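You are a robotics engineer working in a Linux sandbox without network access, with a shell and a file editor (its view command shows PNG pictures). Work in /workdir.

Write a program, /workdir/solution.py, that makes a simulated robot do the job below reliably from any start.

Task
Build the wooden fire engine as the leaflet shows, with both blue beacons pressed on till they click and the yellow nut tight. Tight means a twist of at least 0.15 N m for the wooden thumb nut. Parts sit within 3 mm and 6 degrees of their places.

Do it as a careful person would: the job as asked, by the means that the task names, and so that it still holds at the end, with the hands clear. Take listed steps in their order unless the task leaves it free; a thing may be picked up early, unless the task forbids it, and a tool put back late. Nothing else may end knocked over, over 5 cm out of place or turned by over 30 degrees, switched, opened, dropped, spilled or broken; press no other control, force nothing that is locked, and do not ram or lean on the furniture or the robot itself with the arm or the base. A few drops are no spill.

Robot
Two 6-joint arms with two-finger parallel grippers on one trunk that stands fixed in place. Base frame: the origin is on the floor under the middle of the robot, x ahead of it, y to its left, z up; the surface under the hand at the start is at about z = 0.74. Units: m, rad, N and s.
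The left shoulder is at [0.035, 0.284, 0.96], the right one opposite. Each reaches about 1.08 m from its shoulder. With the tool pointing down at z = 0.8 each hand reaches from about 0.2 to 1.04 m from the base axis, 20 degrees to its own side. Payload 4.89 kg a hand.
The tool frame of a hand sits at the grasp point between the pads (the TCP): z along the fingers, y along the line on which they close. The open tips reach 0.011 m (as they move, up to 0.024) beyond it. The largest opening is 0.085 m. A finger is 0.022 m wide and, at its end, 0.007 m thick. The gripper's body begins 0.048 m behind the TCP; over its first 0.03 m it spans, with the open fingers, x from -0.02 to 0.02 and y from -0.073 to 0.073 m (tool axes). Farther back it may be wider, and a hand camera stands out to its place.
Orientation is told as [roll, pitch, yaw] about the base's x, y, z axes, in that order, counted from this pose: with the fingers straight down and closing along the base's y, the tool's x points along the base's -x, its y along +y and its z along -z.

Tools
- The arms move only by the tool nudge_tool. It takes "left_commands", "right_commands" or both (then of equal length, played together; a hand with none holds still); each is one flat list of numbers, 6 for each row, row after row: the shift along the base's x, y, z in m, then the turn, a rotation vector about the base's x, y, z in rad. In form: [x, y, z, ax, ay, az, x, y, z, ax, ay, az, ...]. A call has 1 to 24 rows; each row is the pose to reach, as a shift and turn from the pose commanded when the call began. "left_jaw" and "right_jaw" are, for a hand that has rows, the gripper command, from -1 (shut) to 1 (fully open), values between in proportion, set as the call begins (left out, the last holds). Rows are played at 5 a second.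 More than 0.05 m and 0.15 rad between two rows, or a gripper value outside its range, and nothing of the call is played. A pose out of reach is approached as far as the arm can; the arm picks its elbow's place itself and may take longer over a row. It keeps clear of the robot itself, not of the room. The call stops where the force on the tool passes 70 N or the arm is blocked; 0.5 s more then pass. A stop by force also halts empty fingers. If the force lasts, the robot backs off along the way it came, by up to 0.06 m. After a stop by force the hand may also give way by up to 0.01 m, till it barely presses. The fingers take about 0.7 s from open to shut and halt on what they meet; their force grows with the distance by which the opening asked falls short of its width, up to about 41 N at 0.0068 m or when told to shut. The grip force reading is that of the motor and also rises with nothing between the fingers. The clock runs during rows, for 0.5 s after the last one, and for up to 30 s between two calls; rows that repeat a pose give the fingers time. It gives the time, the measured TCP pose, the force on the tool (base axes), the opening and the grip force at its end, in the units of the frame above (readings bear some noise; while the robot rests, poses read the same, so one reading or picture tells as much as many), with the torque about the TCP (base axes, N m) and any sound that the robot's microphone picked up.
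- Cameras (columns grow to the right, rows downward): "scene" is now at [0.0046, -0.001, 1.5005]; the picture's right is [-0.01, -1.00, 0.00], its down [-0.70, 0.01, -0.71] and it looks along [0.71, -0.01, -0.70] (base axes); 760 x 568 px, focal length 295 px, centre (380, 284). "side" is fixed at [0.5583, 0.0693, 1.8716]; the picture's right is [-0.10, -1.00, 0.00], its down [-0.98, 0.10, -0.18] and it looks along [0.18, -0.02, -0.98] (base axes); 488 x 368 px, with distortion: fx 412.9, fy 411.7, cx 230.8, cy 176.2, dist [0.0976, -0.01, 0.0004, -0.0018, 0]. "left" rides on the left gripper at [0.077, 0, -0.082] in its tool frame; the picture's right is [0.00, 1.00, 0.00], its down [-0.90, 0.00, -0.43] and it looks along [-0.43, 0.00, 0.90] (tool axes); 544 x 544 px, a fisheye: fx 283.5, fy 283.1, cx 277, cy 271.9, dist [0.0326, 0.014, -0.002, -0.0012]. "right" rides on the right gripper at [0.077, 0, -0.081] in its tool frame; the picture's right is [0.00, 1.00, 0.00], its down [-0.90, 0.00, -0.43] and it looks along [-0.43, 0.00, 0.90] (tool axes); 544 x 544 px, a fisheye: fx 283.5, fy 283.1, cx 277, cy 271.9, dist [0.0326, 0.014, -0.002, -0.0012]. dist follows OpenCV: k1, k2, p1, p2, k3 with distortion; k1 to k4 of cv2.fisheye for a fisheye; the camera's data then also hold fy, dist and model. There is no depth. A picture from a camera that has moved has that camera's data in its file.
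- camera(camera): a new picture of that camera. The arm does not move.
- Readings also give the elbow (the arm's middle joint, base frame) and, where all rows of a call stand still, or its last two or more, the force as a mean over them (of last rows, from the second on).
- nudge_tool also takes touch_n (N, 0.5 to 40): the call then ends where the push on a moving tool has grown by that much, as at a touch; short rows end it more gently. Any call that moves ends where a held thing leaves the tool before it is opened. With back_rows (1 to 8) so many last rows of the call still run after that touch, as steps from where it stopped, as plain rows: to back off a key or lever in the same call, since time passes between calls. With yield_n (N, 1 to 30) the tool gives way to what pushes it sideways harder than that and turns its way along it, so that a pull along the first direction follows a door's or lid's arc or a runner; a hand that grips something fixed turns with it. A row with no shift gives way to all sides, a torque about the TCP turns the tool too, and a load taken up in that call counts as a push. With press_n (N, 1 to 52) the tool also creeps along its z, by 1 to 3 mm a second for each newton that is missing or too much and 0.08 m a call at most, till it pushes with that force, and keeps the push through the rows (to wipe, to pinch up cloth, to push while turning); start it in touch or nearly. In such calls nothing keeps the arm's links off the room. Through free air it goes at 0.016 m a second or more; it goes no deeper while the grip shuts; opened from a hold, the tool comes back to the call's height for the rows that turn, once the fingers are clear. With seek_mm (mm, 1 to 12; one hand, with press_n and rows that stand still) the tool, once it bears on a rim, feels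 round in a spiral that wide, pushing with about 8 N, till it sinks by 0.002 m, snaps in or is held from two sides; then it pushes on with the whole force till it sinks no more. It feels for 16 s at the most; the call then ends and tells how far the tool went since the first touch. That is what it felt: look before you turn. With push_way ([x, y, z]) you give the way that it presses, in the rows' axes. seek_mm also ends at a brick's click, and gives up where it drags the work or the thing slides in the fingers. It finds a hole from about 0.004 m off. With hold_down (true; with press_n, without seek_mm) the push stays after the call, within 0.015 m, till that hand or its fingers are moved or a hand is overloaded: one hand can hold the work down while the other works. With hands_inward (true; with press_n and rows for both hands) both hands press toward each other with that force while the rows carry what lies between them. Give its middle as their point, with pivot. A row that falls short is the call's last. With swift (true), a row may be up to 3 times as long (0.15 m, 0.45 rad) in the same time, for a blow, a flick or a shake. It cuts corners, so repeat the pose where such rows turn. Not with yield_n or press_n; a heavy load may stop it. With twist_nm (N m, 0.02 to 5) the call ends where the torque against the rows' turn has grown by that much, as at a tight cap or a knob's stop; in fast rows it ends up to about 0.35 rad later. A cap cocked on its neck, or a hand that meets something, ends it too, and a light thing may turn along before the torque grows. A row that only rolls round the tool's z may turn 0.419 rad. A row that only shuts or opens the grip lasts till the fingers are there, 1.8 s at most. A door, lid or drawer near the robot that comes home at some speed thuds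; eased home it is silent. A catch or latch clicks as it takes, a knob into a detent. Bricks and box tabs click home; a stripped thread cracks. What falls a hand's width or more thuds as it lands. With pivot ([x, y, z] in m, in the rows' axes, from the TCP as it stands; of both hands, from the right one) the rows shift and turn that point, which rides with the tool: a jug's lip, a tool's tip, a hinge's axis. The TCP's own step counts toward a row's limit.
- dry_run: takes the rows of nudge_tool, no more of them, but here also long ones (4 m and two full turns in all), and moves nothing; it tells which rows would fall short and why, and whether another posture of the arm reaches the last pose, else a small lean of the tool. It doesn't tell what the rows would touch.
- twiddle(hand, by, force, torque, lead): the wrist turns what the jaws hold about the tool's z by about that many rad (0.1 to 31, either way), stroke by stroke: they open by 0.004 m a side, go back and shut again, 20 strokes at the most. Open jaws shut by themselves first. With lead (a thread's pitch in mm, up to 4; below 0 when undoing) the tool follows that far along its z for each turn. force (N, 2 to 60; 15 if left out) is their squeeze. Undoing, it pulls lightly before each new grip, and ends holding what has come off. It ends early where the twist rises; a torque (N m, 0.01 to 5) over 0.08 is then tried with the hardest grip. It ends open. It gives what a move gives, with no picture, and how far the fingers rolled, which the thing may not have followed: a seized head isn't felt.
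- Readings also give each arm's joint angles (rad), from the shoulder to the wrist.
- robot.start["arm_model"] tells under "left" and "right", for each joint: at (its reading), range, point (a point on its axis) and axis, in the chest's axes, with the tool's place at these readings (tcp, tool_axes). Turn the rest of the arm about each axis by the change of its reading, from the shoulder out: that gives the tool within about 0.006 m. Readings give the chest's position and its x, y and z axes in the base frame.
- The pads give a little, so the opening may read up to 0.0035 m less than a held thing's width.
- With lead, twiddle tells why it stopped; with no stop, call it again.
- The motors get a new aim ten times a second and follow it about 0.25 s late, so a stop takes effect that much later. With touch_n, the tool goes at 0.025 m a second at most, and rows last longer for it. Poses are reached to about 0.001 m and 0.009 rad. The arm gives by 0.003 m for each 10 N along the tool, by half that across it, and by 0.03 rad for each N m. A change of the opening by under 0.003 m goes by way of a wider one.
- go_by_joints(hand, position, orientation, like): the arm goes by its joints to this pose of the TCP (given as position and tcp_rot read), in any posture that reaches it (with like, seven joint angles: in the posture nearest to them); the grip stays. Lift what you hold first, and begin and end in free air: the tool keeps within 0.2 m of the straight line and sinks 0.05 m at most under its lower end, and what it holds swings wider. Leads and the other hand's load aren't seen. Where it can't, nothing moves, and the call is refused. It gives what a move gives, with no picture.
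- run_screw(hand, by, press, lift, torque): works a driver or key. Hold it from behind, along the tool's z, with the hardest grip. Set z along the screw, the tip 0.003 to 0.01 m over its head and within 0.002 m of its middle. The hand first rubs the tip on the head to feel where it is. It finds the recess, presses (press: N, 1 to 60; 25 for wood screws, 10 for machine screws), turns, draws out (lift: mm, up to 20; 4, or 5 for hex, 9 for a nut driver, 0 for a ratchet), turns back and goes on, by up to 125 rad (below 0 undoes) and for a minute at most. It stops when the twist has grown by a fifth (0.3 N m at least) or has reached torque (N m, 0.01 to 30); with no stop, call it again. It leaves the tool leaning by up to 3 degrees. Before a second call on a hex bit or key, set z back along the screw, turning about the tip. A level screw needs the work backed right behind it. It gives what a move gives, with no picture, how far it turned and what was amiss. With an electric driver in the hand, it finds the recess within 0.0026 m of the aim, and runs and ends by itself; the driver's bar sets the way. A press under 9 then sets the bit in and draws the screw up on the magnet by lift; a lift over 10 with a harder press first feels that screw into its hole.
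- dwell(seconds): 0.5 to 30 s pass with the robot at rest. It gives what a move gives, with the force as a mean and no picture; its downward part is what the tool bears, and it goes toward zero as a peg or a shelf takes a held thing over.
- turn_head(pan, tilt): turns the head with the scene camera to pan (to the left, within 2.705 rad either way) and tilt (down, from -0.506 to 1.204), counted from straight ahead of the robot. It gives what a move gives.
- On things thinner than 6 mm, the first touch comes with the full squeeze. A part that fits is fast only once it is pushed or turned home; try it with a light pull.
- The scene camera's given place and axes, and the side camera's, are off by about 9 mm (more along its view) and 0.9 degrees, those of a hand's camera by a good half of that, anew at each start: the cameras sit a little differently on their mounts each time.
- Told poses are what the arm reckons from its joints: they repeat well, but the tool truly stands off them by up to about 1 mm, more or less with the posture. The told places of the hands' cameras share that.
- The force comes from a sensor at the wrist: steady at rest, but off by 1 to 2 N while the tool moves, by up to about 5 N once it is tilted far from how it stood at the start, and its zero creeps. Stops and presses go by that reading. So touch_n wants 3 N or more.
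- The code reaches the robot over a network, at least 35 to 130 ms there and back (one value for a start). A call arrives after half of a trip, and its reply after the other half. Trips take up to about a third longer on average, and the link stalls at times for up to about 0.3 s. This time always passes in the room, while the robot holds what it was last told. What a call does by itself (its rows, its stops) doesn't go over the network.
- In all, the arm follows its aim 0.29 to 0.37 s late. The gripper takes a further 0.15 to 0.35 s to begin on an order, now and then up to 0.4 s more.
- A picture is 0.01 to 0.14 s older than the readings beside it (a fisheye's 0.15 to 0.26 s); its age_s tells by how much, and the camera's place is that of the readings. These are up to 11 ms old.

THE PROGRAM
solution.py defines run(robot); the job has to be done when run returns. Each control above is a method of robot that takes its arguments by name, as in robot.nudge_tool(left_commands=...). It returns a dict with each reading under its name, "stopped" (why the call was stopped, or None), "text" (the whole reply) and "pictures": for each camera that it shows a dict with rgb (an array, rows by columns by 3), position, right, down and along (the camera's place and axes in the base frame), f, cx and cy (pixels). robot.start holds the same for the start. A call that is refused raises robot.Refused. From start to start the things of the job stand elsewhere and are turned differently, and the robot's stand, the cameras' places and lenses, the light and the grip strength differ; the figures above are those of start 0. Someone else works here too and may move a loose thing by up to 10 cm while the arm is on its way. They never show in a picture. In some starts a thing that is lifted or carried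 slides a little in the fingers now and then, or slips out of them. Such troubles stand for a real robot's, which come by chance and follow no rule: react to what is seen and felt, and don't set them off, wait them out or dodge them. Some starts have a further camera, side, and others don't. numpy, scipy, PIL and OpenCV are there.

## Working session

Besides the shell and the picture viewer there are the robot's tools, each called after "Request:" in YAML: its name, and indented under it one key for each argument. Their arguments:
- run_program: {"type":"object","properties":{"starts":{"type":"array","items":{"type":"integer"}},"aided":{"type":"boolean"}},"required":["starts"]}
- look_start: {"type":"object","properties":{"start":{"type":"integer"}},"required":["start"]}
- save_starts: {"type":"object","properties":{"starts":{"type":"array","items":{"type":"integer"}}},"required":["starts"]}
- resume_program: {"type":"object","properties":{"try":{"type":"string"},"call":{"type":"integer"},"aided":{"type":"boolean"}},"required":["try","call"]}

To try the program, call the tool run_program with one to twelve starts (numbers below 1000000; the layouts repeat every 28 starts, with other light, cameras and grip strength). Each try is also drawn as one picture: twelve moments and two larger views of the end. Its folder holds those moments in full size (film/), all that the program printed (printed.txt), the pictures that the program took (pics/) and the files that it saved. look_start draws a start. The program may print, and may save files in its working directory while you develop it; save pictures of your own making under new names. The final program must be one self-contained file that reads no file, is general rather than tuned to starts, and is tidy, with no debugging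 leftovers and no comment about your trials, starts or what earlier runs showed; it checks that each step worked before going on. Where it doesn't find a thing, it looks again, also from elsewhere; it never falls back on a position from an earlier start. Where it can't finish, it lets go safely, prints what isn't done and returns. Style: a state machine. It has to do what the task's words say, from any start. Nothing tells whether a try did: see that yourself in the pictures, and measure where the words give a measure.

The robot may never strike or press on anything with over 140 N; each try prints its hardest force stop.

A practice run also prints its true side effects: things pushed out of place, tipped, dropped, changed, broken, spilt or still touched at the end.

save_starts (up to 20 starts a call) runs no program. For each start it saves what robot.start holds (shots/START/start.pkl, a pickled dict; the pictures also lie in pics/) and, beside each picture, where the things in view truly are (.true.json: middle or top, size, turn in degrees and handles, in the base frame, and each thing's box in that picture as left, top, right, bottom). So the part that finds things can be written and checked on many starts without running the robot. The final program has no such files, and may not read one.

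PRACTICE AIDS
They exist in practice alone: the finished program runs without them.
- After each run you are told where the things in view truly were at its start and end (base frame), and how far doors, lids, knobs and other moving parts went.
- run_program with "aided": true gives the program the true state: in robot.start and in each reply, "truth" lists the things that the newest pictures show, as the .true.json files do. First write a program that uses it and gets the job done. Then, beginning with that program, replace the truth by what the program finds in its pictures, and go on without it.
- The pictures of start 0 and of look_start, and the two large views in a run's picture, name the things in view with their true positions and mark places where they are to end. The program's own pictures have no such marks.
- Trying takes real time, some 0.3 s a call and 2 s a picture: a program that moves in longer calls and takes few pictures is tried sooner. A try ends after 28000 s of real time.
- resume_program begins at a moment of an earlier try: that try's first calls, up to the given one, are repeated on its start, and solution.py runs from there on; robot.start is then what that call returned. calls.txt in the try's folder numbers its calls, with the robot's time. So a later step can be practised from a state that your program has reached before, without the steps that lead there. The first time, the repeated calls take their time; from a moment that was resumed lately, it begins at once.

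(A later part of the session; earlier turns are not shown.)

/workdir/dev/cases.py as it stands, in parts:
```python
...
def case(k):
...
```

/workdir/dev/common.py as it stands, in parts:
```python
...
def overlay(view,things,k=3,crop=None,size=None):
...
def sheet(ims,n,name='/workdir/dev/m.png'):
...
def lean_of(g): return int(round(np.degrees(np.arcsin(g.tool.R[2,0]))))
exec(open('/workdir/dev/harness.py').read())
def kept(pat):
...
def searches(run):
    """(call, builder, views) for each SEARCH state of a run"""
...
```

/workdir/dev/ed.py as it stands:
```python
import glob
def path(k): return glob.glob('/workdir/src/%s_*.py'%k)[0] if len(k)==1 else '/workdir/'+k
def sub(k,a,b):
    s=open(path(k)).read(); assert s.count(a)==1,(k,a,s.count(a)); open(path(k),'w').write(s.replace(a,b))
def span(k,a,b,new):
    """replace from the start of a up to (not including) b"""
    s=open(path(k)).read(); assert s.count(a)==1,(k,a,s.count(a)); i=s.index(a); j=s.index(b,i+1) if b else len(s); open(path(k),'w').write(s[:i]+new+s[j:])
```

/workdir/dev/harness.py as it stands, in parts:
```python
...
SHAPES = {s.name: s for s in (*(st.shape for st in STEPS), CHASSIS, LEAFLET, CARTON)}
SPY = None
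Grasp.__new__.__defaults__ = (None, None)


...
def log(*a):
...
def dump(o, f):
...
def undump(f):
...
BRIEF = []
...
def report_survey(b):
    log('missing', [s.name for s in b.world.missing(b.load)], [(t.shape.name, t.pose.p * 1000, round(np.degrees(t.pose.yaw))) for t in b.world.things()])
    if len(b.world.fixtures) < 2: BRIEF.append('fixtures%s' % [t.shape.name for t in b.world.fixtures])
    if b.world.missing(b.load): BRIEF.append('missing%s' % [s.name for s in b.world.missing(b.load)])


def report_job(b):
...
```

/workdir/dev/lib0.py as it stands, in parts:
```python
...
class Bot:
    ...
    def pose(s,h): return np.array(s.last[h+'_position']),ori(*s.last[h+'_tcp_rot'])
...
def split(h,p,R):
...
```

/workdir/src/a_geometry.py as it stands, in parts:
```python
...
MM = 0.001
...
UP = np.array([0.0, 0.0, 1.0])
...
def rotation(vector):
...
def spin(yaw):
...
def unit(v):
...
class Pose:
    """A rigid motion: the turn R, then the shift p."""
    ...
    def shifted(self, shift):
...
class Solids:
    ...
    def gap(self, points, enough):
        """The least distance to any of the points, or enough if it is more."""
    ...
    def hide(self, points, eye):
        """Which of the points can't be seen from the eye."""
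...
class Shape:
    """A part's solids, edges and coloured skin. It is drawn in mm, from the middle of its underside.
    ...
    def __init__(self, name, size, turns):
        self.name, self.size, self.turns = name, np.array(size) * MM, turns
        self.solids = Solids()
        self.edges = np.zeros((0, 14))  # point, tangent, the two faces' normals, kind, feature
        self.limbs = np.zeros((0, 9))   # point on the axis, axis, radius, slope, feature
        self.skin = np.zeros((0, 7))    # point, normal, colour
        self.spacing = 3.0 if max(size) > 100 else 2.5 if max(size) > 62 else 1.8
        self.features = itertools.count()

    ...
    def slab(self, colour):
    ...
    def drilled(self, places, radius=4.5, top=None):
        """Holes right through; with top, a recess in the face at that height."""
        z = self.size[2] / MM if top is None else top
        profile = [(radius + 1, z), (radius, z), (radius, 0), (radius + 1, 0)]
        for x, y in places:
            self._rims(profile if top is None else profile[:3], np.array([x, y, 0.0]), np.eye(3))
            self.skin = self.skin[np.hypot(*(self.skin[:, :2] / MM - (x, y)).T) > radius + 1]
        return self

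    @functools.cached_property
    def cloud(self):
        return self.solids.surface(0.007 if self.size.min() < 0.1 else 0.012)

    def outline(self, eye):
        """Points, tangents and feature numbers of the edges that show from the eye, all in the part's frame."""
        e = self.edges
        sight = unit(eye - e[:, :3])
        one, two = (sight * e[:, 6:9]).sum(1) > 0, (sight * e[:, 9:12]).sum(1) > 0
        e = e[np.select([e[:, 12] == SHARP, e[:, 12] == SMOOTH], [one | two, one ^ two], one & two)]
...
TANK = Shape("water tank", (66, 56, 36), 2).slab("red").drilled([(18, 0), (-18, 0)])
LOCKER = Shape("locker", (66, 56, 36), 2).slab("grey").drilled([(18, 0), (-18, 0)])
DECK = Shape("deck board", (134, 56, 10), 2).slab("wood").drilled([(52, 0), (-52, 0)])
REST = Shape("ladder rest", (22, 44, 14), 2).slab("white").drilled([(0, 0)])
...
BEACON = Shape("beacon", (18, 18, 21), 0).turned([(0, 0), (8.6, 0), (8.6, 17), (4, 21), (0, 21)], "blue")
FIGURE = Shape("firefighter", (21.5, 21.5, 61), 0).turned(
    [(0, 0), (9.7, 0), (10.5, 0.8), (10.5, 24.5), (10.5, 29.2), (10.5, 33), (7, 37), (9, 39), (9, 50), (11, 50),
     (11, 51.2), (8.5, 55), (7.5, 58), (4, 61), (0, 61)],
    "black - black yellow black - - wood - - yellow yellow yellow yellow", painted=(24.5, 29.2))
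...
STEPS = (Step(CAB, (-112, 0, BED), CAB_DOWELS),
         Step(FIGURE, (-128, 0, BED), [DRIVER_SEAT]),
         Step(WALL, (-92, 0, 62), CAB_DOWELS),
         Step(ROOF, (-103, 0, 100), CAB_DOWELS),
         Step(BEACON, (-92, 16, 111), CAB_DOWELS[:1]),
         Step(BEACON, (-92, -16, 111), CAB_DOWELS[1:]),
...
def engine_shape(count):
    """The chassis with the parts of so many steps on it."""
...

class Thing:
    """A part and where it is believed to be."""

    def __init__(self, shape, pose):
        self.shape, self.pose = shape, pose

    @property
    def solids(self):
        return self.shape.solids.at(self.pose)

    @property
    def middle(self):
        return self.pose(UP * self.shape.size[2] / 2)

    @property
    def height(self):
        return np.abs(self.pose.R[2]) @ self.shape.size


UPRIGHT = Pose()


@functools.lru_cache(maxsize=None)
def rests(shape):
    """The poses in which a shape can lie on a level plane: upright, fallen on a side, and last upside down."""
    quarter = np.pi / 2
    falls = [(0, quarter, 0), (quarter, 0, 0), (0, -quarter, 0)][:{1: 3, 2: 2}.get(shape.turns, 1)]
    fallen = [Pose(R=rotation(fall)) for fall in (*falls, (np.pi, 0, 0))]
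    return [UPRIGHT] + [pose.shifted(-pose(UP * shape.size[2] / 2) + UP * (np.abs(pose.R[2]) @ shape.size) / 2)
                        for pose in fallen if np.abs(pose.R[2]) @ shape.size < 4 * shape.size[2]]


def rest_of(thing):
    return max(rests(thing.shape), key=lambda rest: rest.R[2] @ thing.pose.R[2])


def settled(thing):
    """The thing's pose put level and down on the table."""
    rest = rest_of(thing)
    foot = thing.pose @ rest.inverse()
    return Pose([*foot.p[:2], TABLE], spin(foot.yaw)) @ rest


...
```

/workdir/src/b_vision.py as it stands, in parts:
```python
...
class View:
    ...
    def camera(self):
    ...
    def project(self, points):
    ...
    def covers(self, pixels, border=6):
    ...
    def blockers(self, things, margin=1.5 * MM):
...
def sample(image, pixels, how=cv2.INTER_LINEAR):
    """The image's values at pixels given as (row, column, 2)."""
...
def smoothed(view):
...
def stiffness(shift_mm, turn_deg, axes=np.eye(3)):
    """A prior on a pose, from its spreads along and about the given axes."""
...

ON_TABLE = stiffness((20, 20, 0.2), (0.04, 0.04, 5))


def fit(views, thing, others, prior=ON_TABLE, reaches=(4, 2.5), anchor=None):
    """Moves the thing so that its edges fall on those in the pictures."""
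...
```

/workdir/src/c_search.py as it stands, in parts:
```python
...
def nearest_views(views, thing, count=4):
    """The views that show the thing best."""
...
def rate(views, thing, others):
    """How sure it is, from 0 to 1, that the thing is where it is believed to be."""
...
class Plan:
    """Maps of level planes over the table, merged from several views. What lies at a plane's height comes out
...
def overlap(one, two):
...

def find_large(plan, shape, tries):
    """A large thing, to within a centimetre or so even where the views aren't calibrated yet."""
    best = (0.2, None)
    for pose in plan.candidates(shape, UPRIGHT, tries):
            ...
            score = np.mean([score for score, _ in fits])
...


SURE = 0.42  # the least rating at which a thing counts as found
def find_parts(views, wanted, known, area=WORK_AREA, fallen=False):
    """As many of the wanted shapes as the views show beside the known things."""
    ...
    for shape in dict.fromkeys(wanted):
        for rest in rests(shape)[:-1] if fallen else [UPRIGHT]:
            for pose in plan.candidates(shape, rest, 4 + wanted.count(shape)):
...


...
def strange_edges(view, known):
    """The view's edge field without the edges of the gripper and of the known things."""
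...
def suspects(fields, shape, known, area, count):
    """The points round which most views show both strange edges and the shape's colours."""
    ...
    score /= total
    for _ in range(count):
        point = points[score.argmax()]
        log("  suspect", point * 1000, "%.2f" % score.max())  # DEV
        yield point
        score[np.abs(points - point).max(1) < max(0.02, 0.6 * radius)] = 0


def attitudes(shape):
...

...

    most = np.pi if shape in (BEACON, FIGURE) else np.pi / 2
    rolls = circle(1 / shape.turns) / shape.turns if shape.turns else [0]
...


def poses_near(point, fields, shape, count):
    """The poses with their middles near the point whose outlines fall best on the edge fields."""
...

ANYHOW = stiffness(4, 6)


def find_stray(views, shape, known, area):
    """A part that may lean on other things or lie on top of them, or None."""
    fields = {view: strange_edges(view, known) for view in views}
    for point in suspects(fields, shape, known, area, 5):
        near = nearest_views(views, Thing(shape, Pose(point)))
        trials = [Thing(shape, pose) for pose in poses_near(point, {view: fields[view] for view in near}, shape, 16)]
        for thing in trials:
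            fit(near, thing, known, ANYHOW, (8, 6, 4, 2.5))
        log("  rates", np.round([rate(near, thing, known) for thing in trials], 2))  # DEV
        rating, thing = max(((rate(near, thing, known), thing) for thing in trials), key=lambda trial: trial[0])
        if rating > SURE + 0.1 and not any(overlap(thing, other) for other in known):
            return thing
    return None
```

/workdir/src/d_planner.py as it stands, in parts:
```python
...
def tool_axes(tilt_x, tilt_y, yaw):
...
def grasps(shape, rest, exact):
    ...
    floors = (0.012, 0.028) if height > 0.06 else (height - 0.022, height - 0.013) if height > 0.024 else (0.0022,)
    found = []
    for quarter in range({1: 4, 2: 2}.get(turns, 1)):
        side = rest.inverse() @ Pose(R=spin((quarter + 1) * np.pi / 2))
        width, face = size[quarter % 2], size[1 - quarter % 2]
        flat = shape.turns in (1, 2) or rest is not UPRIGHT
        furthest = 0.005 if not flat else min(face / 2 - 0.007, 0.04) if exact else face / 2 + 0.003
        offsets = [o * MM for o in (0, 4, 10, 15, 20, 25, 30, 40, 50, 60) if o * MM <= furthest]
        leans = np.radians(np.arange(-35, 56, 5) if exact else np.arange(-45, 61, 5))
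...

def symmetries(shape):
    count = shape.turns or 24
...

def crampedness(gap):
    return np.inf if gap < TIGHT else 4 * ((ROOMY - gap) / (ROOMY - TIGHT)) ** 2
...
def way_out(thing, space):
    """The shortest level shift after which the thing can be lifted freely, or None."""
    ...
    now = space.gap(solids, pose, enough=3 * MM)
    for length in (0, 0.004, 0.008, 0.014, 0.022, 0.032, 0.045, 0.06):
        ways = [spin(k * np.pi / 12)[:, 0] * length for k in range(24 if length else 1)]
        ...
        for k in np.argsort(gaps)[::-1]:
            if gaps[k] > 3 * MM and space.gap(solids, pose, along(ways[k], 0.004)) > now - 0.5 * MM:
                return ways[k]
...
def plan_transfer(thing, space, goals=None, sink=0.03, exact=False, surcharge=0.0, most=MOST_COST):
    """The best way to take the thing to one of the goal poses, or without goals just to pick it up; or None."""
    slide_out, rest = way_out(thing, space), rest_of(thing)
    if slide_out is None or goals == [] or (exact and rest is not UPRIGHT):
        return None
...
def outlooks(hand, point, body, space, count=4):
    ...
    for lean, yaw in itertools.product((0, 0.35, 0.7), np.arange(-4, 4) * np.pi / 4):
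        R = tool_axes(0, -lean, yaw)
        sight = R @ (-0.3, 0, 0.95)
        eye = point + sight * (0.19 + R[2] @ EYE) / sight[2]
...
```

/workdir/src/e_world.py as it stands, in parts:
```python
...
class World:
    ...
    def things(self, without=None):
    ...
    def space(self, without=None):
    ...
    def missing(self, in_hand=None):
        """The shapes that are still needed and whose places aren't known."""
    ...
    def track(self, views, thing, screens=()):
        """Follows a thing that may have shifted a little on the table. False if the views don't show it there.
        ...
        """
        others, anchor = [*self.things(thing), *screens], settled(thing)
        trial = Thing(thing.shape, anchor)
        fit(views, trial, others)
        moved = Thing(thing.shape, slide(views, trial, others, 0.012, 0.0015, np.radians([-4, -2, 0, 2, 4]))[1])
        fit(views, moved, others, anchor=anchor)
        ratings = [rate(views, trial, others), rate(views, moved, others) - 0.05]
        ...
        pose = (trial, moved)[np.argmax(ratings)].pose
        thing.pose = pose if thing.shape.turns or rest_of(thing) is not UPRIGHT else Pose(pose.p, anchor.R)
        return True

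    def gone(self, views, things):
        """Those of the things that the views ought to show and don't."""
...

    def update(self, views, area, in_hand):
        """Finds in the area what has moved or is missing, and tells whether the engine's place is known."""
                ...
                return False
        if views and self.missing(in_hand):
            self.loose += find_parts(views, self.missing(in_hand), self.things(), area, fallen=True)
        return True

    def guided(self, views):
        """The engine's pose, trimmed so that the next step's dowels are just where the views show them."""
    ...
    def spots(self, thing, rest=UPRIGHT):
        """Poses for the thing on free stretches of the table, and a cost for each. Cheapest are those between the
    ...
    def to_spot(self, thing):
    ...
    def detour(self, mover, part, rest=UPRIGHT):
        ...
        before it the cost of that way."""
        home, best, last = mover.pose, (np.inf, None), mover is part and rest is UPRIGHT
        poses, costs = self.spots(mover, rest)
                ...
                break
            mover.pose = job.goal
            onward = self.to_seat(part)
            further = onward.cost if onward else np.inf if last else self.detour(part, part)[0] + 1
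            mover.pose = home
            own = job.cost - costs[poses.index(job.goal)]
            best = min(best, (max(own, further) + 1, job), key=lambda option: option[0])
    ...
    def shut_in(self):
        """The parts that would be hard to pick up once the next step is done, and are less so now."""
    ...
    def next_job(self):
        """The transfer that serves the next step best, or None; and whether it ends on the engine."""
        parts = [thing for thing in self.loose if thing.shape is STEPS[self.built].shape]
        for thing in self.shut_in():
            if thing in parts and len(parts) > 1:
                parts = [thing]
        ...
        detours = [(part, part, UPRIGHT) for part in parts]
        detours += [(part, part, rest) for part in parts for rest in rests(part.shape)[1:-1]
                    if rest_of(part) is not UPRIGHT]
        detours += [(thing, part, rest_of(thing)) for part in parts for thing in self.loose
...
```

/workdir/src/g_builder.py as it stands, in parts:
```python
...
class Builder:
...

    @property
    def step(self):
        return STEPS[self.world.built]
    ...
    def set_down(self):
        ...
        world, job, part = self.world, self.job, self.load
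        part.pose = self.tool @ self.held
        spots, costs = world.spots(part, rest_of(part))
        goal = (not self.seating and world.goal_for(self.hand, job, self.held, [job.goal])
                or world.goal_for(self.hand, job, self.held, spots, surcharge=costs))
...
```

View /workdir/dev/m.png

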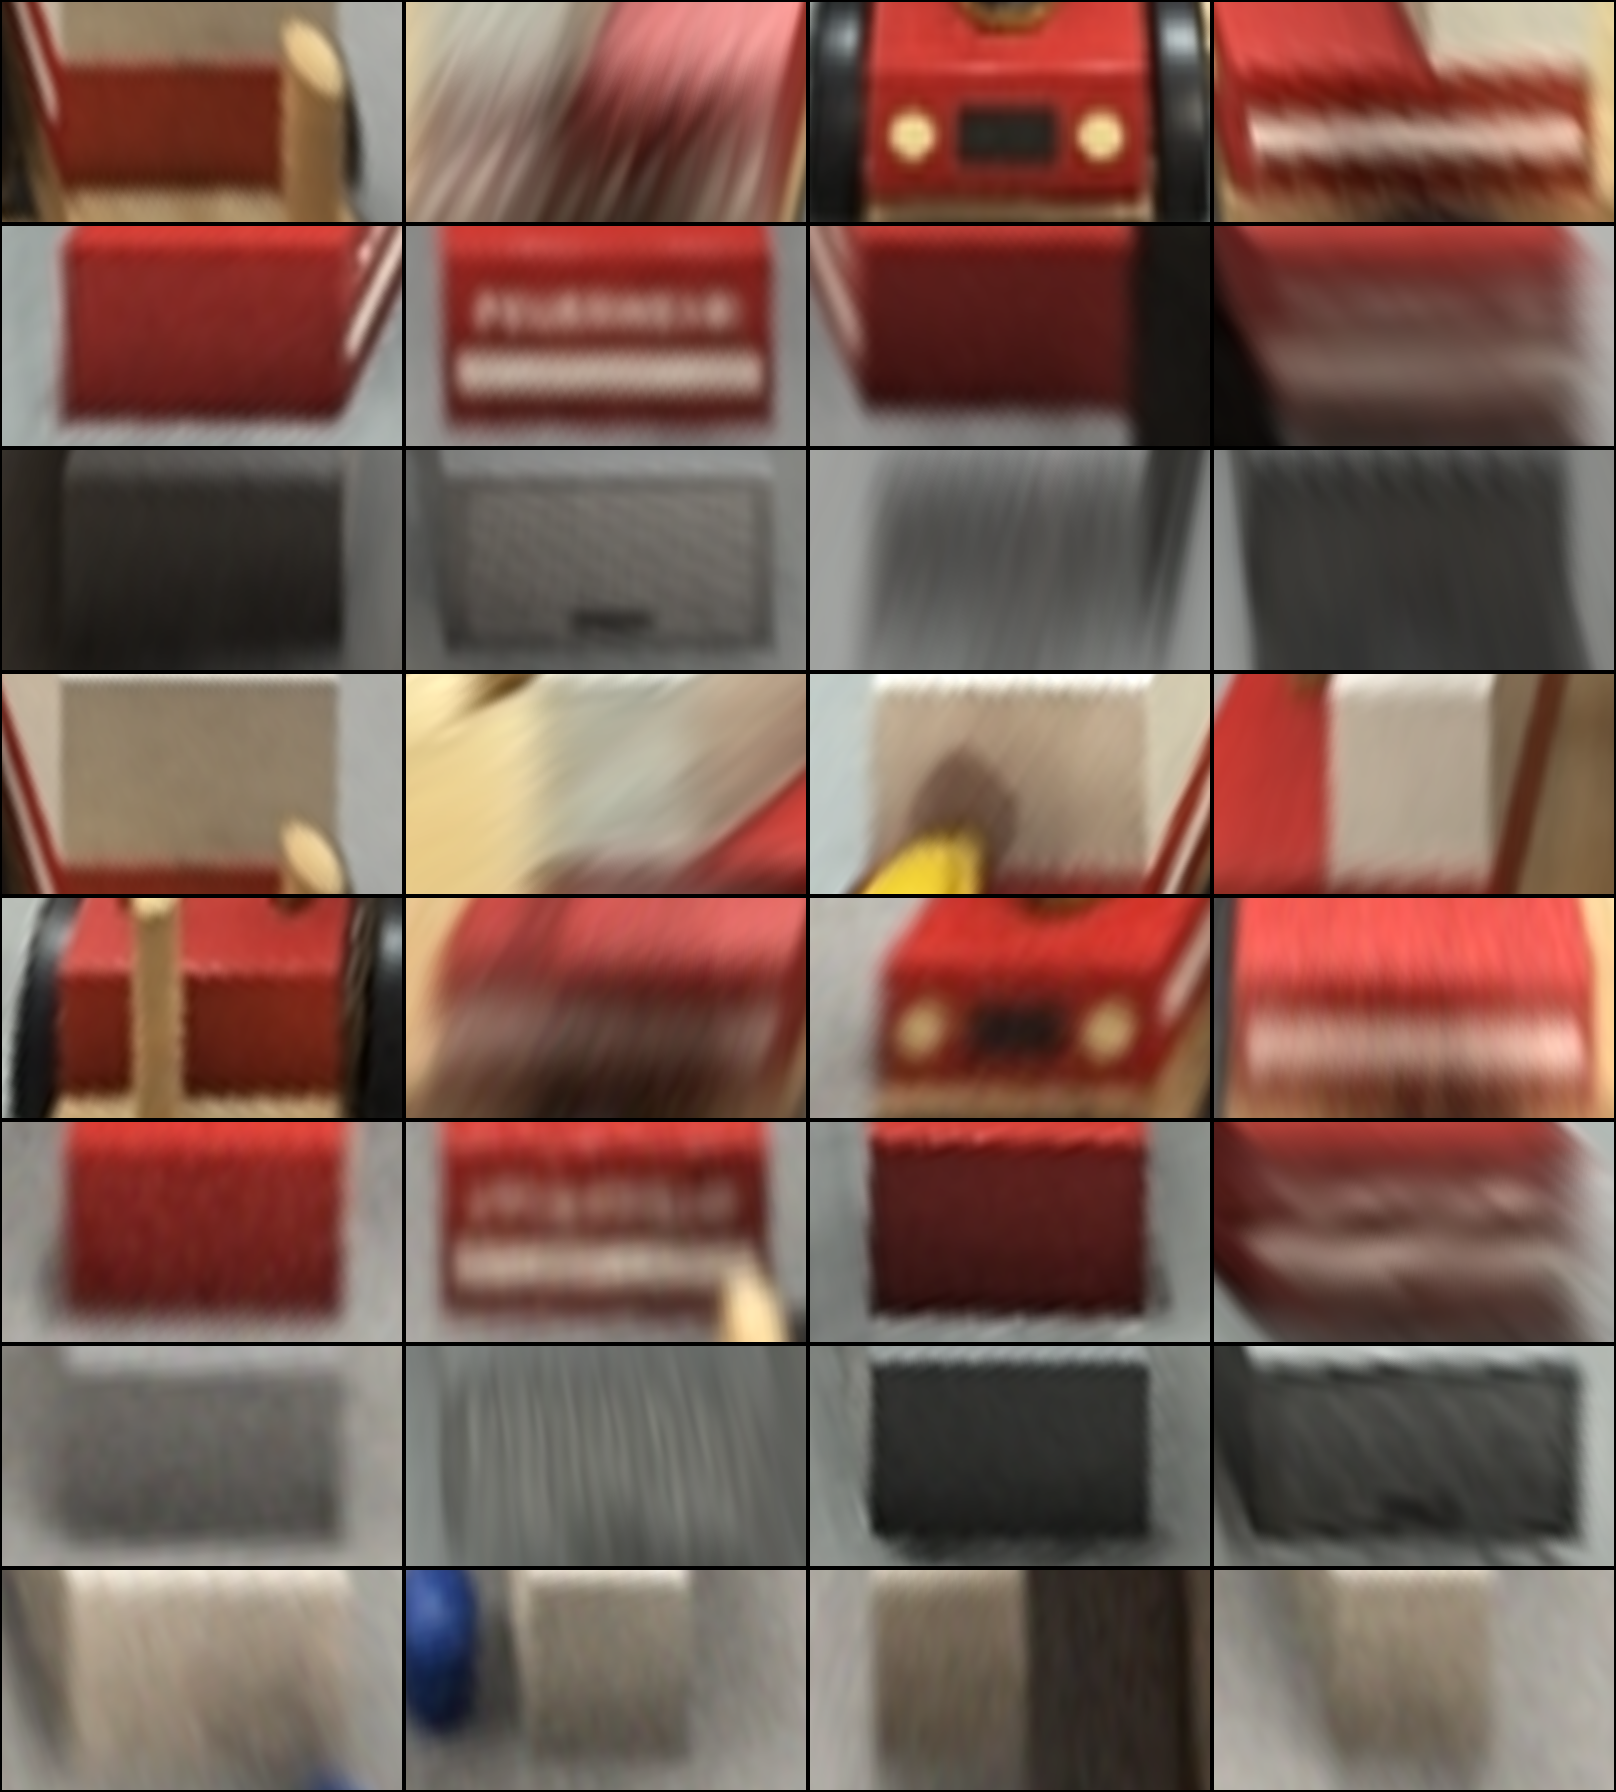

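```bash
cd /workdir/dev && cat > faces2.py <<'EOF'
from cases import *
for k in (3,0,2):
    S,shape,c=case(k); b=S[0][1]; V=S[0][2]+S[1][2]
    t=find_stray(V,shape,b.world.things(),c[:2]+[[-.03],[.03]])
    dump(t,'/workdir/dev/stray%d.pkl'%k); print('case',k,np.degrees(t.pose.tilt))
    for s in (1,-1):
        u,z=np.meshgrid(np.arange(-25,25,1)*MM,np.arange(0,27,1)*MM)
        P=t.pose(np.stack([u,s*.028+0*u,z],-1)); cc=P[13,25]; nrm=t.pose.R[:,1]*s
        for v in V:
            q=unit(v.camera.p-cc)@nrm/np.linalg.norm(v.camera.p-cc)*.283
            if q>.45 and v.covers(v.project(cc),20) and not v.blockers(b.world.things(),0).hide(cc[None],v.camera.p)[0]:
                g=sample(v.rgb,v.project(P),cv2.INTER_CUBIC)[...,1].mean(1); w=np.maximum(g[4:23]-g[4:23].mean(),0)
                print(s,'%.2f'%q,'centre %.1f'%(w@np.arange(4,23)/w.sum()))
EOF
export OMP_NUM_THREADS=1; python faces2.py
```

```text
case 3 59.94654210280215
1 1.09 centre 13.2
1 0.80 centre 13.0
1 0.84 centre 12.8
1 1.17 centre 13.3
1 0.49 centre 12.9
1 0.74 centre 13.1
1 0.63 centre 13.5
1 0.53 centre 13.6
1 0.82 centre 13.5
case 0 11.50688053438144
1 0.51 centre 12.1
case 2 0.5012872432134182
1 0.45 centre 12.2
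1 0.48 centre 12.5
```

```bash
cd /workdir && cp -r src old/src_024 && cd dev && python - <<'EOF'
from ed import *
sub('a','''        self.skin = np.zeros((0, 7))    # point, normal, colour
''','''        self.skin = np.zeros((0, 7))    # point, normal, colour
        self.marks = []                 # for each printed side, its lighter and its darker points
''')
sub('a','''    @functools.cached_property
    def cloud(self):''','''    def printed(self, light, dark):
        """A print on both long sides that tells top from bottom, by places (x, z) that are light and dark in it."""
        self.marks = [np.array([[(x * MM, y, z * MM) for x, z in places] for places in (light, dark)])
                      for y in (self.size[1] / 2, -self.size[1] / 2)]
        return self

    @functools.cached_property
    def cloud(self):''')
sub('a','''LOCKER = Shape("locker", (66, 56, 36), 2).slab("grey").drilled([(18, 0), (-18, 0)])
''','''TANK.printed([(x, 10.5) for x in range(-27, 28, 6)], [(x, 25.5) for x in range(-27, 28, 6)])
LOCKER = Shape("locker", (66, 56, 36), 2).slab("grey").drilled([(18, 0), (-18, 0)])
LOCKER.printed([(x, 6) for x in (-19, -15, 15, 19)], [(x, 6) for x in (-4.5, -1.5, 1.5, 4.5)])
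''')
span('a','class Thing:','    @property\n    def solids','''class Thing:
    """A part and where it is believed to be. A propped one leans on other things or lies on top of them."""

    def __init__(self, shape, pose, propped=False):
        self.shape, self.pose, self.propped = shape, pose, propped

''')
span('a','UPRIGHT = Pose()','def rest_of','''UPRIGHT = Pose()


def symmetries(shape):
    count = shape.turns or 24
    return [Pose(R=spin(2 * np.pi * k / count)) for k in range(count)]


@functools.lru_cache(maxsize=None)
def rests(shape):
    """The poses in which a shape can lie on a level plane: upright, fallen on a side, and last upside down."""
    q = np.pi / 2
    falls = [(0, q, 0), (q, 0, 0), (0, -q, 0), (-q, 0, 0)][:{1: 4, 2: 2}.get(shape.turns, 1)]
    fallen = [Thing(shape, Pose(R=rotation(fall))) for fall in (*falls, (np.pi, 0, 0))]
    return [UPRIGHT] + [thing.pose.shifted(UP * thing.height / 2 - thing.middle) for thing in fallen]


def side_rests(shape):
    """The rests on a side that are steady."""
    return [rest for rest in rests(shape)[1:-1] if Thing(shape, rest).height < 4 * shape.size[2]]


''')
sub('a','''def settled(thing):
    """The thing's pose put level and down on the table."""
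''','''def plainest(shape, pose):
    """Of the poses that look the same as this one, the nearest to one of the shape's rests."""
    turns = symmetries(shape) if shape.turns else [Pose(R=spin(np.arctan2(-pose.R[2, 1], -pose.R[2, 0])))]
    return max((pose @ turn for turn in turns), key=lambda p: rest_of(Thing(shape, p)).R[2] @ p.R[2])


def settled(thing):
    """The thing's pose put level and down on the table, unless it is propped."""
    if thing.propped:
        return thing.pose
''')
span('d','def symmetries(shape):','def crampedness','')
sub('c',"for rest in rests(shape)[:-1] if fallen else [UPRIGHT]:","for rest in [UPRIGHT] + side_rests(shape) * fallen:")
sub('c',"""    for _ in range(count):
        point = points[score.argmax()]
        log("  suspect", point * 1000, "%.2f" % score.max())  # DEV
        yield point
        score[np.abs(points - point).max(1) < max(0.02, 0.6 * radius)] = 0
""","""    found = []
    while len(found) < count and score.max() > 1.8:
        found.append(points[score.argmax()])
        log("  suspect", found[-1] * 1000, "%.2f" % score.max())  # DEV
        score[np.abs(points - found[-1]).max(1) < max(0.02, 0.5 * radius)] = 0
    return found
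""")
span('c','ANYHOW = ','','''def find_stray(views, shape, known, area):
    """A part that may lean on other things or lie on top of them, or None."""
    fields = {view: strange_edges(view, known) for view in views}
    best = (SURE + 0.1, None)
    for point in suspects(fields, shape, known, area, 6):
        near = nearest_views(views, Thing(shape, Pose(point)))
        for pose in poses_near(point, {view: fields[view] for view in near}, shape, 16):
            thing = Thing(shape, pose, propped=True)
            fit(near, thing, known, ANYHOW, (8, 6, 4, 2.5))
            rating = rate(near, thing, known)
            if rating > best[0] and not any(overlap(thing, other, 4 * MM) for other in known):
                best = (rating, thing)
        log("  stray", shape.name, "%.2f" % best[0])  # DEV
        if best[0] > 0.75:
            break
    return best[1]


def upside_down(views, thing, others):
    """Whether the print on the thing stands on its head."""
    evidence = 0
    for view, marks in itertools.product(views, thing.shape.marks):
        points = thing.pose(np.array([marks, marks * (1, 1, -1) + UP * thing.shape.size[2]])).reshape(4, -1, 3)
        sight, pixels = view.camera.p - points.mean((0, 1)), view.project(points)
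        detail = unit(points.mean((0, 1)) - thing.middle) @ sight / (sight @ sight)
        hidden = view.blockers(others).hide(points.reshape(-1, 3), view.camera.p)
        if detail > 0 and view.covers(pixels).all() and not hidden.any():
            evidence += detail ** 3 * np.log(sample(smoothed(view), pixels)[..., 1].mean(1) + 10) @ (-1, 1, 1, -1)
    upside_down.evidence = evidence  # DEV
    return evidence > 0
''')
sub('b','''ON_TABLE = stiffness((20, 20, 0.2), (0.04, 0.04, 5))
''','''ON_TABLE = stiffness((20, 20, 0.2), (0.04, 0.04, 5))
ANYHOW = stiffness(4, 6)
''')
EOF
grep -n "def overlap" -A6 ../src/c_search.py
```

```text
164:def overlap(one, two):
165-    if np.linalg.norm(one.middle - two.middle) > (np.linalg.norm(one.shape.size) + np.linalg.norm(two.shape.size)) / 2:
166-        return False
167-    return any(a.solids.distances(np.vstack([b.pose(b.shape.skin[:, :3]), b.solids.centre])).min() < -2.5 * MM
168-               for a, b in ((one, two), (two, one)))
169-
170-
```

```bash
cd /workdir/dev && python - <<'EOF'
from ed import *
sub('c',"""            if rating > best[0] and not any(overlap(thing, other, 4 * MM) for other in known):
""","""            if rating > best[0] and all(depth(thing, other) < 4.5 * MM for other in known):  # it may hang on a dowel
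""")
span('c','def overlap(one, two):','def find_large','''def depth(thing, other):
    """How deep the thing reaches into the other."""
    return -other.solids.gap(np.vstack([thing.pose(thing.shape.skin[:, :3]), thing.solids.centre]), 0)


def overlap(one, two):
    return max(depth(one, two), depth(two, one)) > 2.5 * MM


''')
span('c','    evidence = 0\n','','''    evidence, total = 0, 1
    for view, marks in itertools.product(views, thing.shape.marks):
        points = thing.pose(np.vstack([marks, marks * (1, 1, -1) + UP * thing.shape.size[2]]))
        sight, pixels = view.camera.p - points.mean((0, 1)), view.project(points)
        weight = (unit(points.mean((0, 1)) - thing.middle) @ sight / (sight @ sight)) ** 3
        hidden = view.blockers(others).hide(points.reshape(-1, 3), view.camera.p)
        if weight > 0 and view.covers(pixels).all() and not hidden.any():
            evidence += weight * np.log(sample(smoothed(view), pixels)[..., 1].mean(1) + 10) @ (-1, 1, 1, -1)
            total += weight
    upside_down.evidence = evidence / total, total  # DEV
    return evidence / total > 0.04
''')
sub('e',"""        others, anchor = [*self.things(thing), *screens], settled(thing)
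        trial = Thing(thing.shape, anchor)
        fit(views, trial, others)
""","""        others, anchor = [*self.things(thing), *screens], settled(thing)
        trial, prior = Thing(thing.shape, anchor), ANYHOW if thing.propped else ON_TABLE
        fit(views, trial, others, prior)
""")
sub('e',"fit(views, moved, others, anchor=anchor)","fit(views, moved, others, prior, anchor=anchor)")
sub('e',"""        thing.pose = pose if thing.shape.turns or rest_of(thing) is not UPRIGHT else Pose(pose.p, anchor.R)
""","""        thing.pose = pose if thing.shape.turns or anchor.tilt > 0.01 else Pose(pose.p, anchor.R)
""")
sub('e',"""        if views and self.missing(in_hand):
            self.loose += find_parts(views, self.missing(in_hand), self.things(), area, fallen=True)
        return True
""","""        while views and (wanted := self.missing(in_hand)):
            strays = (find_stray(views, shape, self.things(), area) for shape in dict.fromkeys(wanted))
            found = (find_parts(views, wanted, self.things(), area, fallen=True)
                     or list(itertools.islice(filter(None, strays), 1)))
            if not found:
                break
            for thing in found:
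                flip = rests(thing.shape)[-1] if upside_down(views, thing, self.things()) else UPRIGHT
                thing.pose = plainest(thing.shape, thing.pose @ flip)
            self.loose += found
        return True
""")
sub('e',"for rest in rests(part.shape)[1:-1]\n","for rest in side_rests(part.shape)\n")
sub('e',"""        for thing in self.shut_in():
""","""        parts = [part for part in parts if part.propped] or parts
        for thing in self.shut_in():
""")
sub('d',"(exact and rest is not UPRIGHT)","(exact and (thing.propped or rest is not UPRIGHT))")
sub('d',"""    for length in (0, 0.004,""","""    least = now - 1.5 * MM if thing.propped else 3 * MM
    for length in (0, 0.004,""")
sub('d',"if gaps[k] > 3 * MM and","if gaps[k] > least and")
sub('g',"""        part.pose = self.tool @ self.held
        part.pose, self.held = settled(part), None
""","""        part.pose, part.propped = self.tool @ self.held, False
        part.pose, self.held = settled(part), None
""")
sub('d',"""        R = tool_axes(0, -lean, yaw)
        sight""","""        R = tool_axes(0, -lean, yaw) @ rotation([0, -0.2, 0])
        sight""")
sub('dev/harness.py',"SPY = None\n","SPY = None\nThing.propped = False\n")
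sub('dev/harness.py',"round(np.degrees(t.pose.yaw))) for t in b.world.things()])","round(np.degrees(t.pose.yaw)), round(np.degrees(t.pose.tilt))) for t in b.world.things()])\n    BRIEF.extend('propped:%s/%d' % (t.shape.name, np.degrees(t.pose.tilt)) for t in b.world.loose if t.propped)")
EOF
cat > updown.py <<'EOF'
from common import *
for run in sys.argv[1:]:
  for n,b,V in list(searches(run))[:4]:
    out=[]
    for t in b.world.loose:
        if t.shape.marks:
            upside_down(V,t,b.world.things(t)); out.append((t.shape.name,np.round(upside_down.evidence,2)))
    print(run,len(V),out)
EOF
export OMP_NUM_THREADS=1; python updown.py 024_start158 024_start159 024_start160 024_start161 024_start162 024_start163 | grep -v "0., 1.*0., 1"
cat > strayplan.py <<'EOF'
from cases import *
for k in map(int,sys.argv[1:]):
    S,shape,c=case(k)
    n,b,V=S[0]; t0=time.time(); w=b.world
    w.update(V,b.doubts[-1][:2]+[[-.22],[.22]],None)
    print('case',k,[s.name for s in w.missing()],[(t.shape.name,(t.middle-c)*1000,round(np.degrees(t.pose.tilt)),t.propped) for t in w.loose if t.shape is shape],'%.0fs'%(time.time()-t0))
    dump(b,'/workdir/dev/case%d.pkl'%k)
    b.job,b.seating=w.next_job(); os.environ['V']='1'
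    if b.job: report_job(b)
    del os.environ['V']; print('%.0fs'%(time.time()-t0),flush=True)
EOF
(timeout 500 python strayplan.py 0 1 4 > a.txt 2>&1 &  timeout 500 python strayplan.py 2 3 5 6 > b.txt 2>&1; wait); cat a.txt b.txt
```

```text
024_start158 14 [('water tank', array([-1.16,  6.84])), ('locker', array([0.01, 1.41]))]
024_start158 4 [('water tank', array([0., 1.])), ('locker', array([-0.14,  2.15]))]
024_start158 14 [('water tank', array([-0.86,  6.77])), ('locker', array([0.02, 1.4 ]))]
024_start159 3 [('water tank', array([-0.84,  7.82])), ('locker', array([-0.27,  6.86]))]
024_start159 4 [('water tank', array([-0.37,  2.44])), ('locker', array([0., 1.]))]
024_start159 14 [('water tank', array([-0.78,  9.53])), ('locker', array([-0.23,  5.96]))]
024_start160 4 [('water tank', array([-0.81, 10.32])), ('locker', array([-0.27,  4.87]))]
024_start160 14 [('water tank', array([-1.03,  4.44])), ('locker', array([-0.2 , 10.23]))]
024_start160 4 [('water tank', array([-1.16, 20.52])), ('locker', array([-0.25,  4.91]))]
024_start160 14 [('water tank', array([-1.11,  6.07])), ('locker', array([-0.18, 10.22]))]
024_start161 4 [('water tank', array([-0.61, 10.19])), ('locker', array([-0.07,  1.52]))]
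024_start161 14 [('water tank', array([-0.64, 12.1 ])), ('locker', array([-0.13,  3.69]))]
024_start161 4 [('water tank', array([-0.76,  7.65])), ('locker', array([0., 1.]))]
024_start161 4 [('water tank', array([-0.7 , 23.03])), ('locker', array([0., 1.]))]
024_start162 4 [('water tank', array([-0.49,  3.63])), ('locker', array([0., 1.]))]
024_start162 4 [('water tank', array([0., 1.])), ('locker', array([-0.07,  1.33]))]
024_start162 4 [('water tank', array([-0.78,  3.91])), ('locker', array([0., 1.]))]
024_start162 14 [('water tank', array([-0.83, 13.72])), ('locker', array([-0.1 ,  3.54]))]
024_start163 4 [('water tank', array([-0.66,  2.96])), ('locker', array([0., 1.]))]
024_start163 4 [('water tank', array([-0.83,  5.12])), ('locker', array([-0.,  1.]))]
024_start163 4 [('water tank', array([-0.85,  7.9 ])), ('locker', array([0., 1.]))]
024_start163 14 [('water tank', array([-1.03,  4.94])), ('locker', array([-0.09,  2.9 ]))]
case 0 [] [('cab block', array([ 0.24,  0.31, -0.26]), 11, True)] 23s
51s
case 1 [] [('cab roof', array([-1.46,  0.58, -0.69]), 1, True)] 18s
22s
case 4 [] [('firefighter', array([ 104.93, -113.39,  -62.34]), 0, False), ('firefighter', array([ -1.41,  84.6 , -82.36]), 90, False)] 2s
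JOB firefighter left seat cost 0.9 lean/cant [20.  0.] tool [ 0.    2.5  54.69] twist 0 open 0.038 slide [0. 0. 0.] goal [0.87 0.23 0.78]
3s
case 2 ['ladder'] [('cab block', array([-0.58, -1.14, -0.51]), 0, True)] 291s
301s
case 3 [] [('cab block', array([-1.28,  0.59,  0.67]), 60, True)] 56s
137s
case 5 ['firefighter'] [('beacon', array([ 0.89,  1.37, -3.02]), 178, True)] 14s
16s
case 6 [] [('beacon', array([109.41,  86.75,   1.45]), 0, False), ('beacon', array([-0.34,  0.76, -0.15]), 90, False)] 2s
JOB beacon left seat cost 1.8 lean/cant [25.  0.] tool [ 0.    5.63 29.09] twist 0 open 0.025 slide [0. 0. 0.] goal [ 0.88 -0.04  0.85]
11s
```

```bash
cd /workdir/dev && cat > t.py <<'EOF'
from cases import *
for k in (0,1,2,3,5):
    b=undump('/workdir/dev/case%d.pkl'%k); w=b.world; t=[t for t in w.loose if t.propped][0]; sp=w.space(t)
    t0=time.time(); j=plan_transfer(t,sp)
    print(k,way_out(t,sp),sp.gap(t.shape.solids,t.pose),j and j.cost,len(w.spots(t)[0]),time.time()-t0)
    j=w.to_spot(t); print(j and j.cost)
ims=[]
for k in (5,6):
    S,shape,c=case(k); b=undump('/workdir/dev/case%d.pkl'%k); t=min(b.world.loose,key=lambda t:np.linalg.norm(t.middle-c))
    for v in S[0][2]: ims.append(overlay(v,[t],8,(t.middle,.022),400))
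sheet(ims,4)
EOF
export OMP_NUM_THREADS=1; python t.py
```

```text
0 [0. 0. 0.] 4.898933391273008e-05 0.001323616120199343 40 1.0938639640808105
0.05850029773571052
1 [0. 0. 0.] -0.0012394190936317884 0.24397005428520752 40 0.49989962577819824
0.1825125465167859
2 [0. 0. 0.] 0.009000000000000001 0.001323616120199343 40 0.1654374599456787
0.05535935207954225
3 [0. 0. 0.] -0.0010086394860813475 0.11398563707604066 40 0.9395244121551514
0.9979716893258944
5 [0. 0. 0.] -0.00025281505208506194 None 60 1.3076648712158203
None
```

View /workdir/dev/m.png

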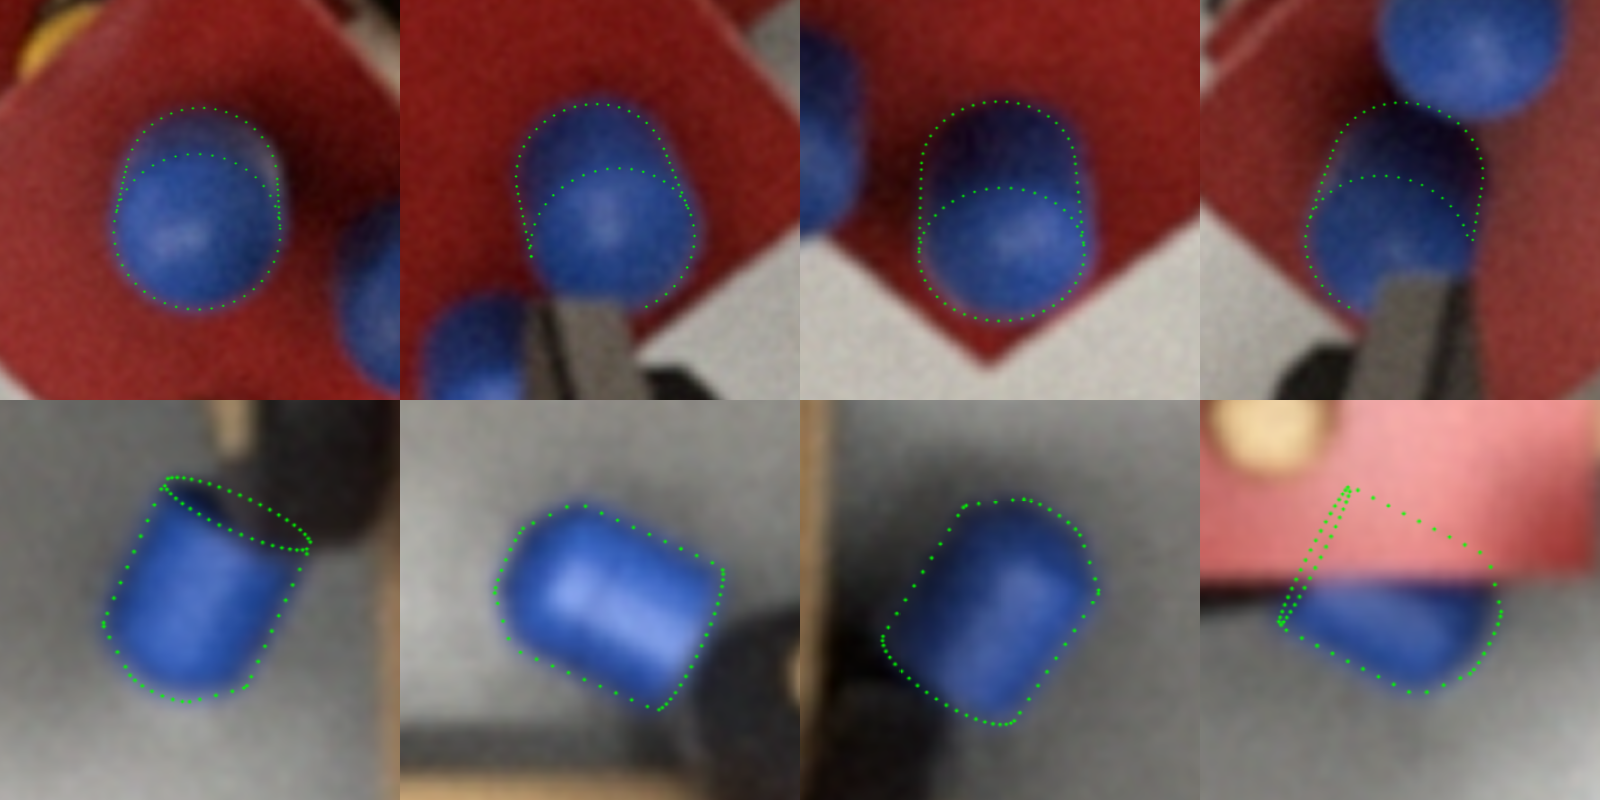

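```bash
cd /workdir/dev && python - <<'EOF'
from ed import *
sub('c',"most = np.pi if shape in (BEACON, FIGURE) else np.pi / 2","most = np.radians(120 if shape in (BEACON, FIGURE) else 90)  # the others have the same outline upside down")
sub('e',"        home, best, last = mover.pose, (np.inf, None),","        home, best, last = (mover.pose, mover.propped), (np.inf, None),")
sub('e',"            mover.pose = job.goal\n","            mover.pose, mover.propped = job.goal, False\n")
sub('e',"            mover.pose = home\n","            mover.pose, mover.propped = home\n")
span('e','    def update(self','    def guided','''    def find_engine(self, views, area):
        """Finds the engine in the area if it has moved, and tells whether its place is known."""
        if not self.gone(views, [self.engine]):
            return True
        before = self.engine
        self.engine = find_large(Plan(views, self.things(before), area, 5 * MM), before.shape, 3)
        if self.engine and self.track(nearest_views(views, self.engine), self.engine):
            return True
        self.engine = before
        return False

    def update(self, views, area, in_hand):
        """Finds in the area what has moved or is missing, and tells whether the engine's place is known."""
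        lost = self.gone(views, self.loose)
        self.loose = [thing for thing in self.loose if thing not in lost]
        if not self.find_engine(views, area):
            return False
        if views and self.missing(in_hand):
            self.take_in(views, find_parts(views, self.missing(in_hand), self.things(), area, fallen=True))
            wanted = STEPS[self.built].shape
            if wanted in self.missing(in_hand) and (stray := find_stray(views, wanted, self.things(), area)):
                self.take_in(views, [stray])
                self.loose += [thing for thing in lost if thing.shape in self.missing(in_hand)  # hidden under it
                               and stray.solids.gap(thing.pose(thing.shape.cloud), 0.01) < 0.01]
        return True

    def take_in(self, views, found):
        for thing in found:
            flip = rests(thing.shape)[-1] if upside_down(views, thing, self.things()) else UPRIGHT
            thing.pose = plainest(thing.shape, thing.pose @ flip)
            self.loose.append(thing)

''')
EOF
export OMP_NUM_THREADS=1; (timeout 500 python strayplan.py 0 1 5 > a.txt 2>&1 &  timeout 500 python strayplan.py 2 3 > b.txt 2>&1; wait); cat a.txt b.txt
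```

```text
case 0 [] [('cab block', array([ 0.24,  0.31, -0.26]), 11, True)] 19s
JOB cab block left spot cost 0.1 lean/cant [ 2.66 -8.9 ] tool [ 0.    0.54 21.44] twist 0 open 0.085 slide [0. 0. 0.] goal [0.76 0.02 0.74]
24s
case 1 [] [('cab roof', array([-1.46,  0.58, -0.69]), 1, True)] 15s
JOB cab roof left spot cost 0.2 lean/cant [10.05 -0.65] tool [ 7.99 -0.   23.8 ] twist 0 open 0.072 slide [0. 0. 0.] goal [ 0.66 -0.14  0.74]
17s
case 5 ['firefighter'] [('beacon', array([0.39, 1.5 , 1.28]), 5, True)] 3s
JOB beacon left spot cost 1.9 lean/cant [ 1.46 -0.46] tool [-1.11  1.04 28.38] twist 0 open 0.034 slide [0. 0. 0.] goal [0.64 0.1  0.74]
9s
case 2 [] [('cab block', array([-0.58, -1.14, -0.51]), 0, True)] 21s
JOB cab block right spot cost 0.5 lean/cant [10.3   0.03] tool [ 0.    0.93 30.44] twist 0 open 0.085 slide [0. 0. 0.] goal [ 0.7  -0.24  0.74]
25s
case 3 [] [('cab block', array([-1.28,  0.59,  0.67]), 60, True)] 53s
JOB cab block right spot cost 1.0 lean/cant [14.97 -0.08] tool [-0.   24.93 18.6 ] twist 0 open 0.085 slide [0. 0. 0.] goal [0.64 0.16 0.74]
57s
```

```bash
cd /workdir/dev && cat > zone.py <<'EOF'
from common import *
rng=np.random.default_rng(0)
for run,built,fallen in eval(sys.argv[1]):
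    b=undump(sorted(glob.glob('/workdir/runs/%s/at/*.pkl'%run),key=lambda f:int(f.split('/')[-1][:-4]))[1]); w=b.world
    w.built=built; w.engine.shape=engine_shape(built); w.loose=[]; shape=STEPS[built].shape
    print(run,shape.name,w.engine.pose.p,[f.pose.p for f in w.fixtures]); sp=w.space()
    for dx in (.22,.19,.16,.13,.1,.08,.065,.05,.04,-.04,-.05,-.065):
        row=''
        for dy in np.arange(.32,-.33,-.04):
            t=Thing(shape,Pose(w.engine.pose.p+(dx,dy,0),spin(rng.uniform(0,7)))@rests(shape)[fallen])
            if sp.gap(shape.solids,t.pose)<0 or (t.middle[0]>w.fixtures[0].pose.p[0] and abs(t.middle[1]-w.fixtures[0].pose.p[1])<.21): row+=' ';continue
            j=plan_transfer(t,sp); row+='#' if not j else '.' if j.cost<3 else str(min(int(j.cost),9))
        print('%5.2f'%dx,row,flush=True)
EOF
export OMP_NUM_THREADS=1; (timeout 560 python zone.py "[('024_start159',12,0),('024_start159',5,1)]" > a.txt 2>&1 &  timeout 560 python zone.py "[('024_start162',10,0),('024_start162',14,1)]" > b.txt 2>&1; wait); cat a.txt b.txt
```

```text
024_start159 nut [ 0.86 -0.12  0.74] [array([ 1.06, -0.08,  0.74]), array([1.19, 0.35, 0.74])]
 0.22 .3           ....
 0.19 ..           ....
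 0.16 .................
 0.13 .................
 0.10 .....##..........
 0.08 ......#.6#.......
 0.07 .....###33.......
 0.05 .....  #.# #.....
 0.04 ....4  #    .....
-0.04 .....  .#   .....
-0.05 .....  ...  .....
-0.07 .................
024_start159 beacon [ 0.86 -0.12  0.74] [array([ 1.06, -0.08,  0.74]), array([1.19, 0.35, 0.74])]
 0.22 .3           3...
 0.19 ..    #4 3  4....
 0.16 .....3...........
 0.13 .................
 0.10 .....#...........
 0.08 .....7#..........
 0.07 ....4##..........
 0.05 ....5 #7.. ......
 0.04 ..... #84# 6.....
-0.04 ..... #5.7 #.....
-0.05 ..... .... 7.....
-0.07 .................
024_start162 turntable ring [0.86 0.03 0.74] [array([1.06, 0.02, 0.74]), array([1.19, 0.5 , 0.74])]
 0.22 ...           #..
 0.19 ...           ...
 0.16 .................
 0.13 .................
 0.10 .................
 0.08 ......#..........
 0.07 .....4#434.......
 0.05 .....  ###  .....
 0.04 .....  ###  .....
-0.04 .....  3##  .....
-0.05 .....  ...  .....
-0.07 .................
024_start162 firefighter [0.86 0.03 0.74] [array([1.06, 0.02, 0.74]), array([1.19, 0.5 , 0.74])]
 0.22 ...           3..
 0.19 ...            ..
 0.16 ........5........
 0.13 .................
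 0.10 ........5........
 0.08 .....3#####......
 0.07 .....  ###4......
 0.05 .....   #  3 ....
 0.04 ....        .....
-0.04 .....        ....
-0.05 .....  3 5  .....
-0.07 ...... ...  .....
```

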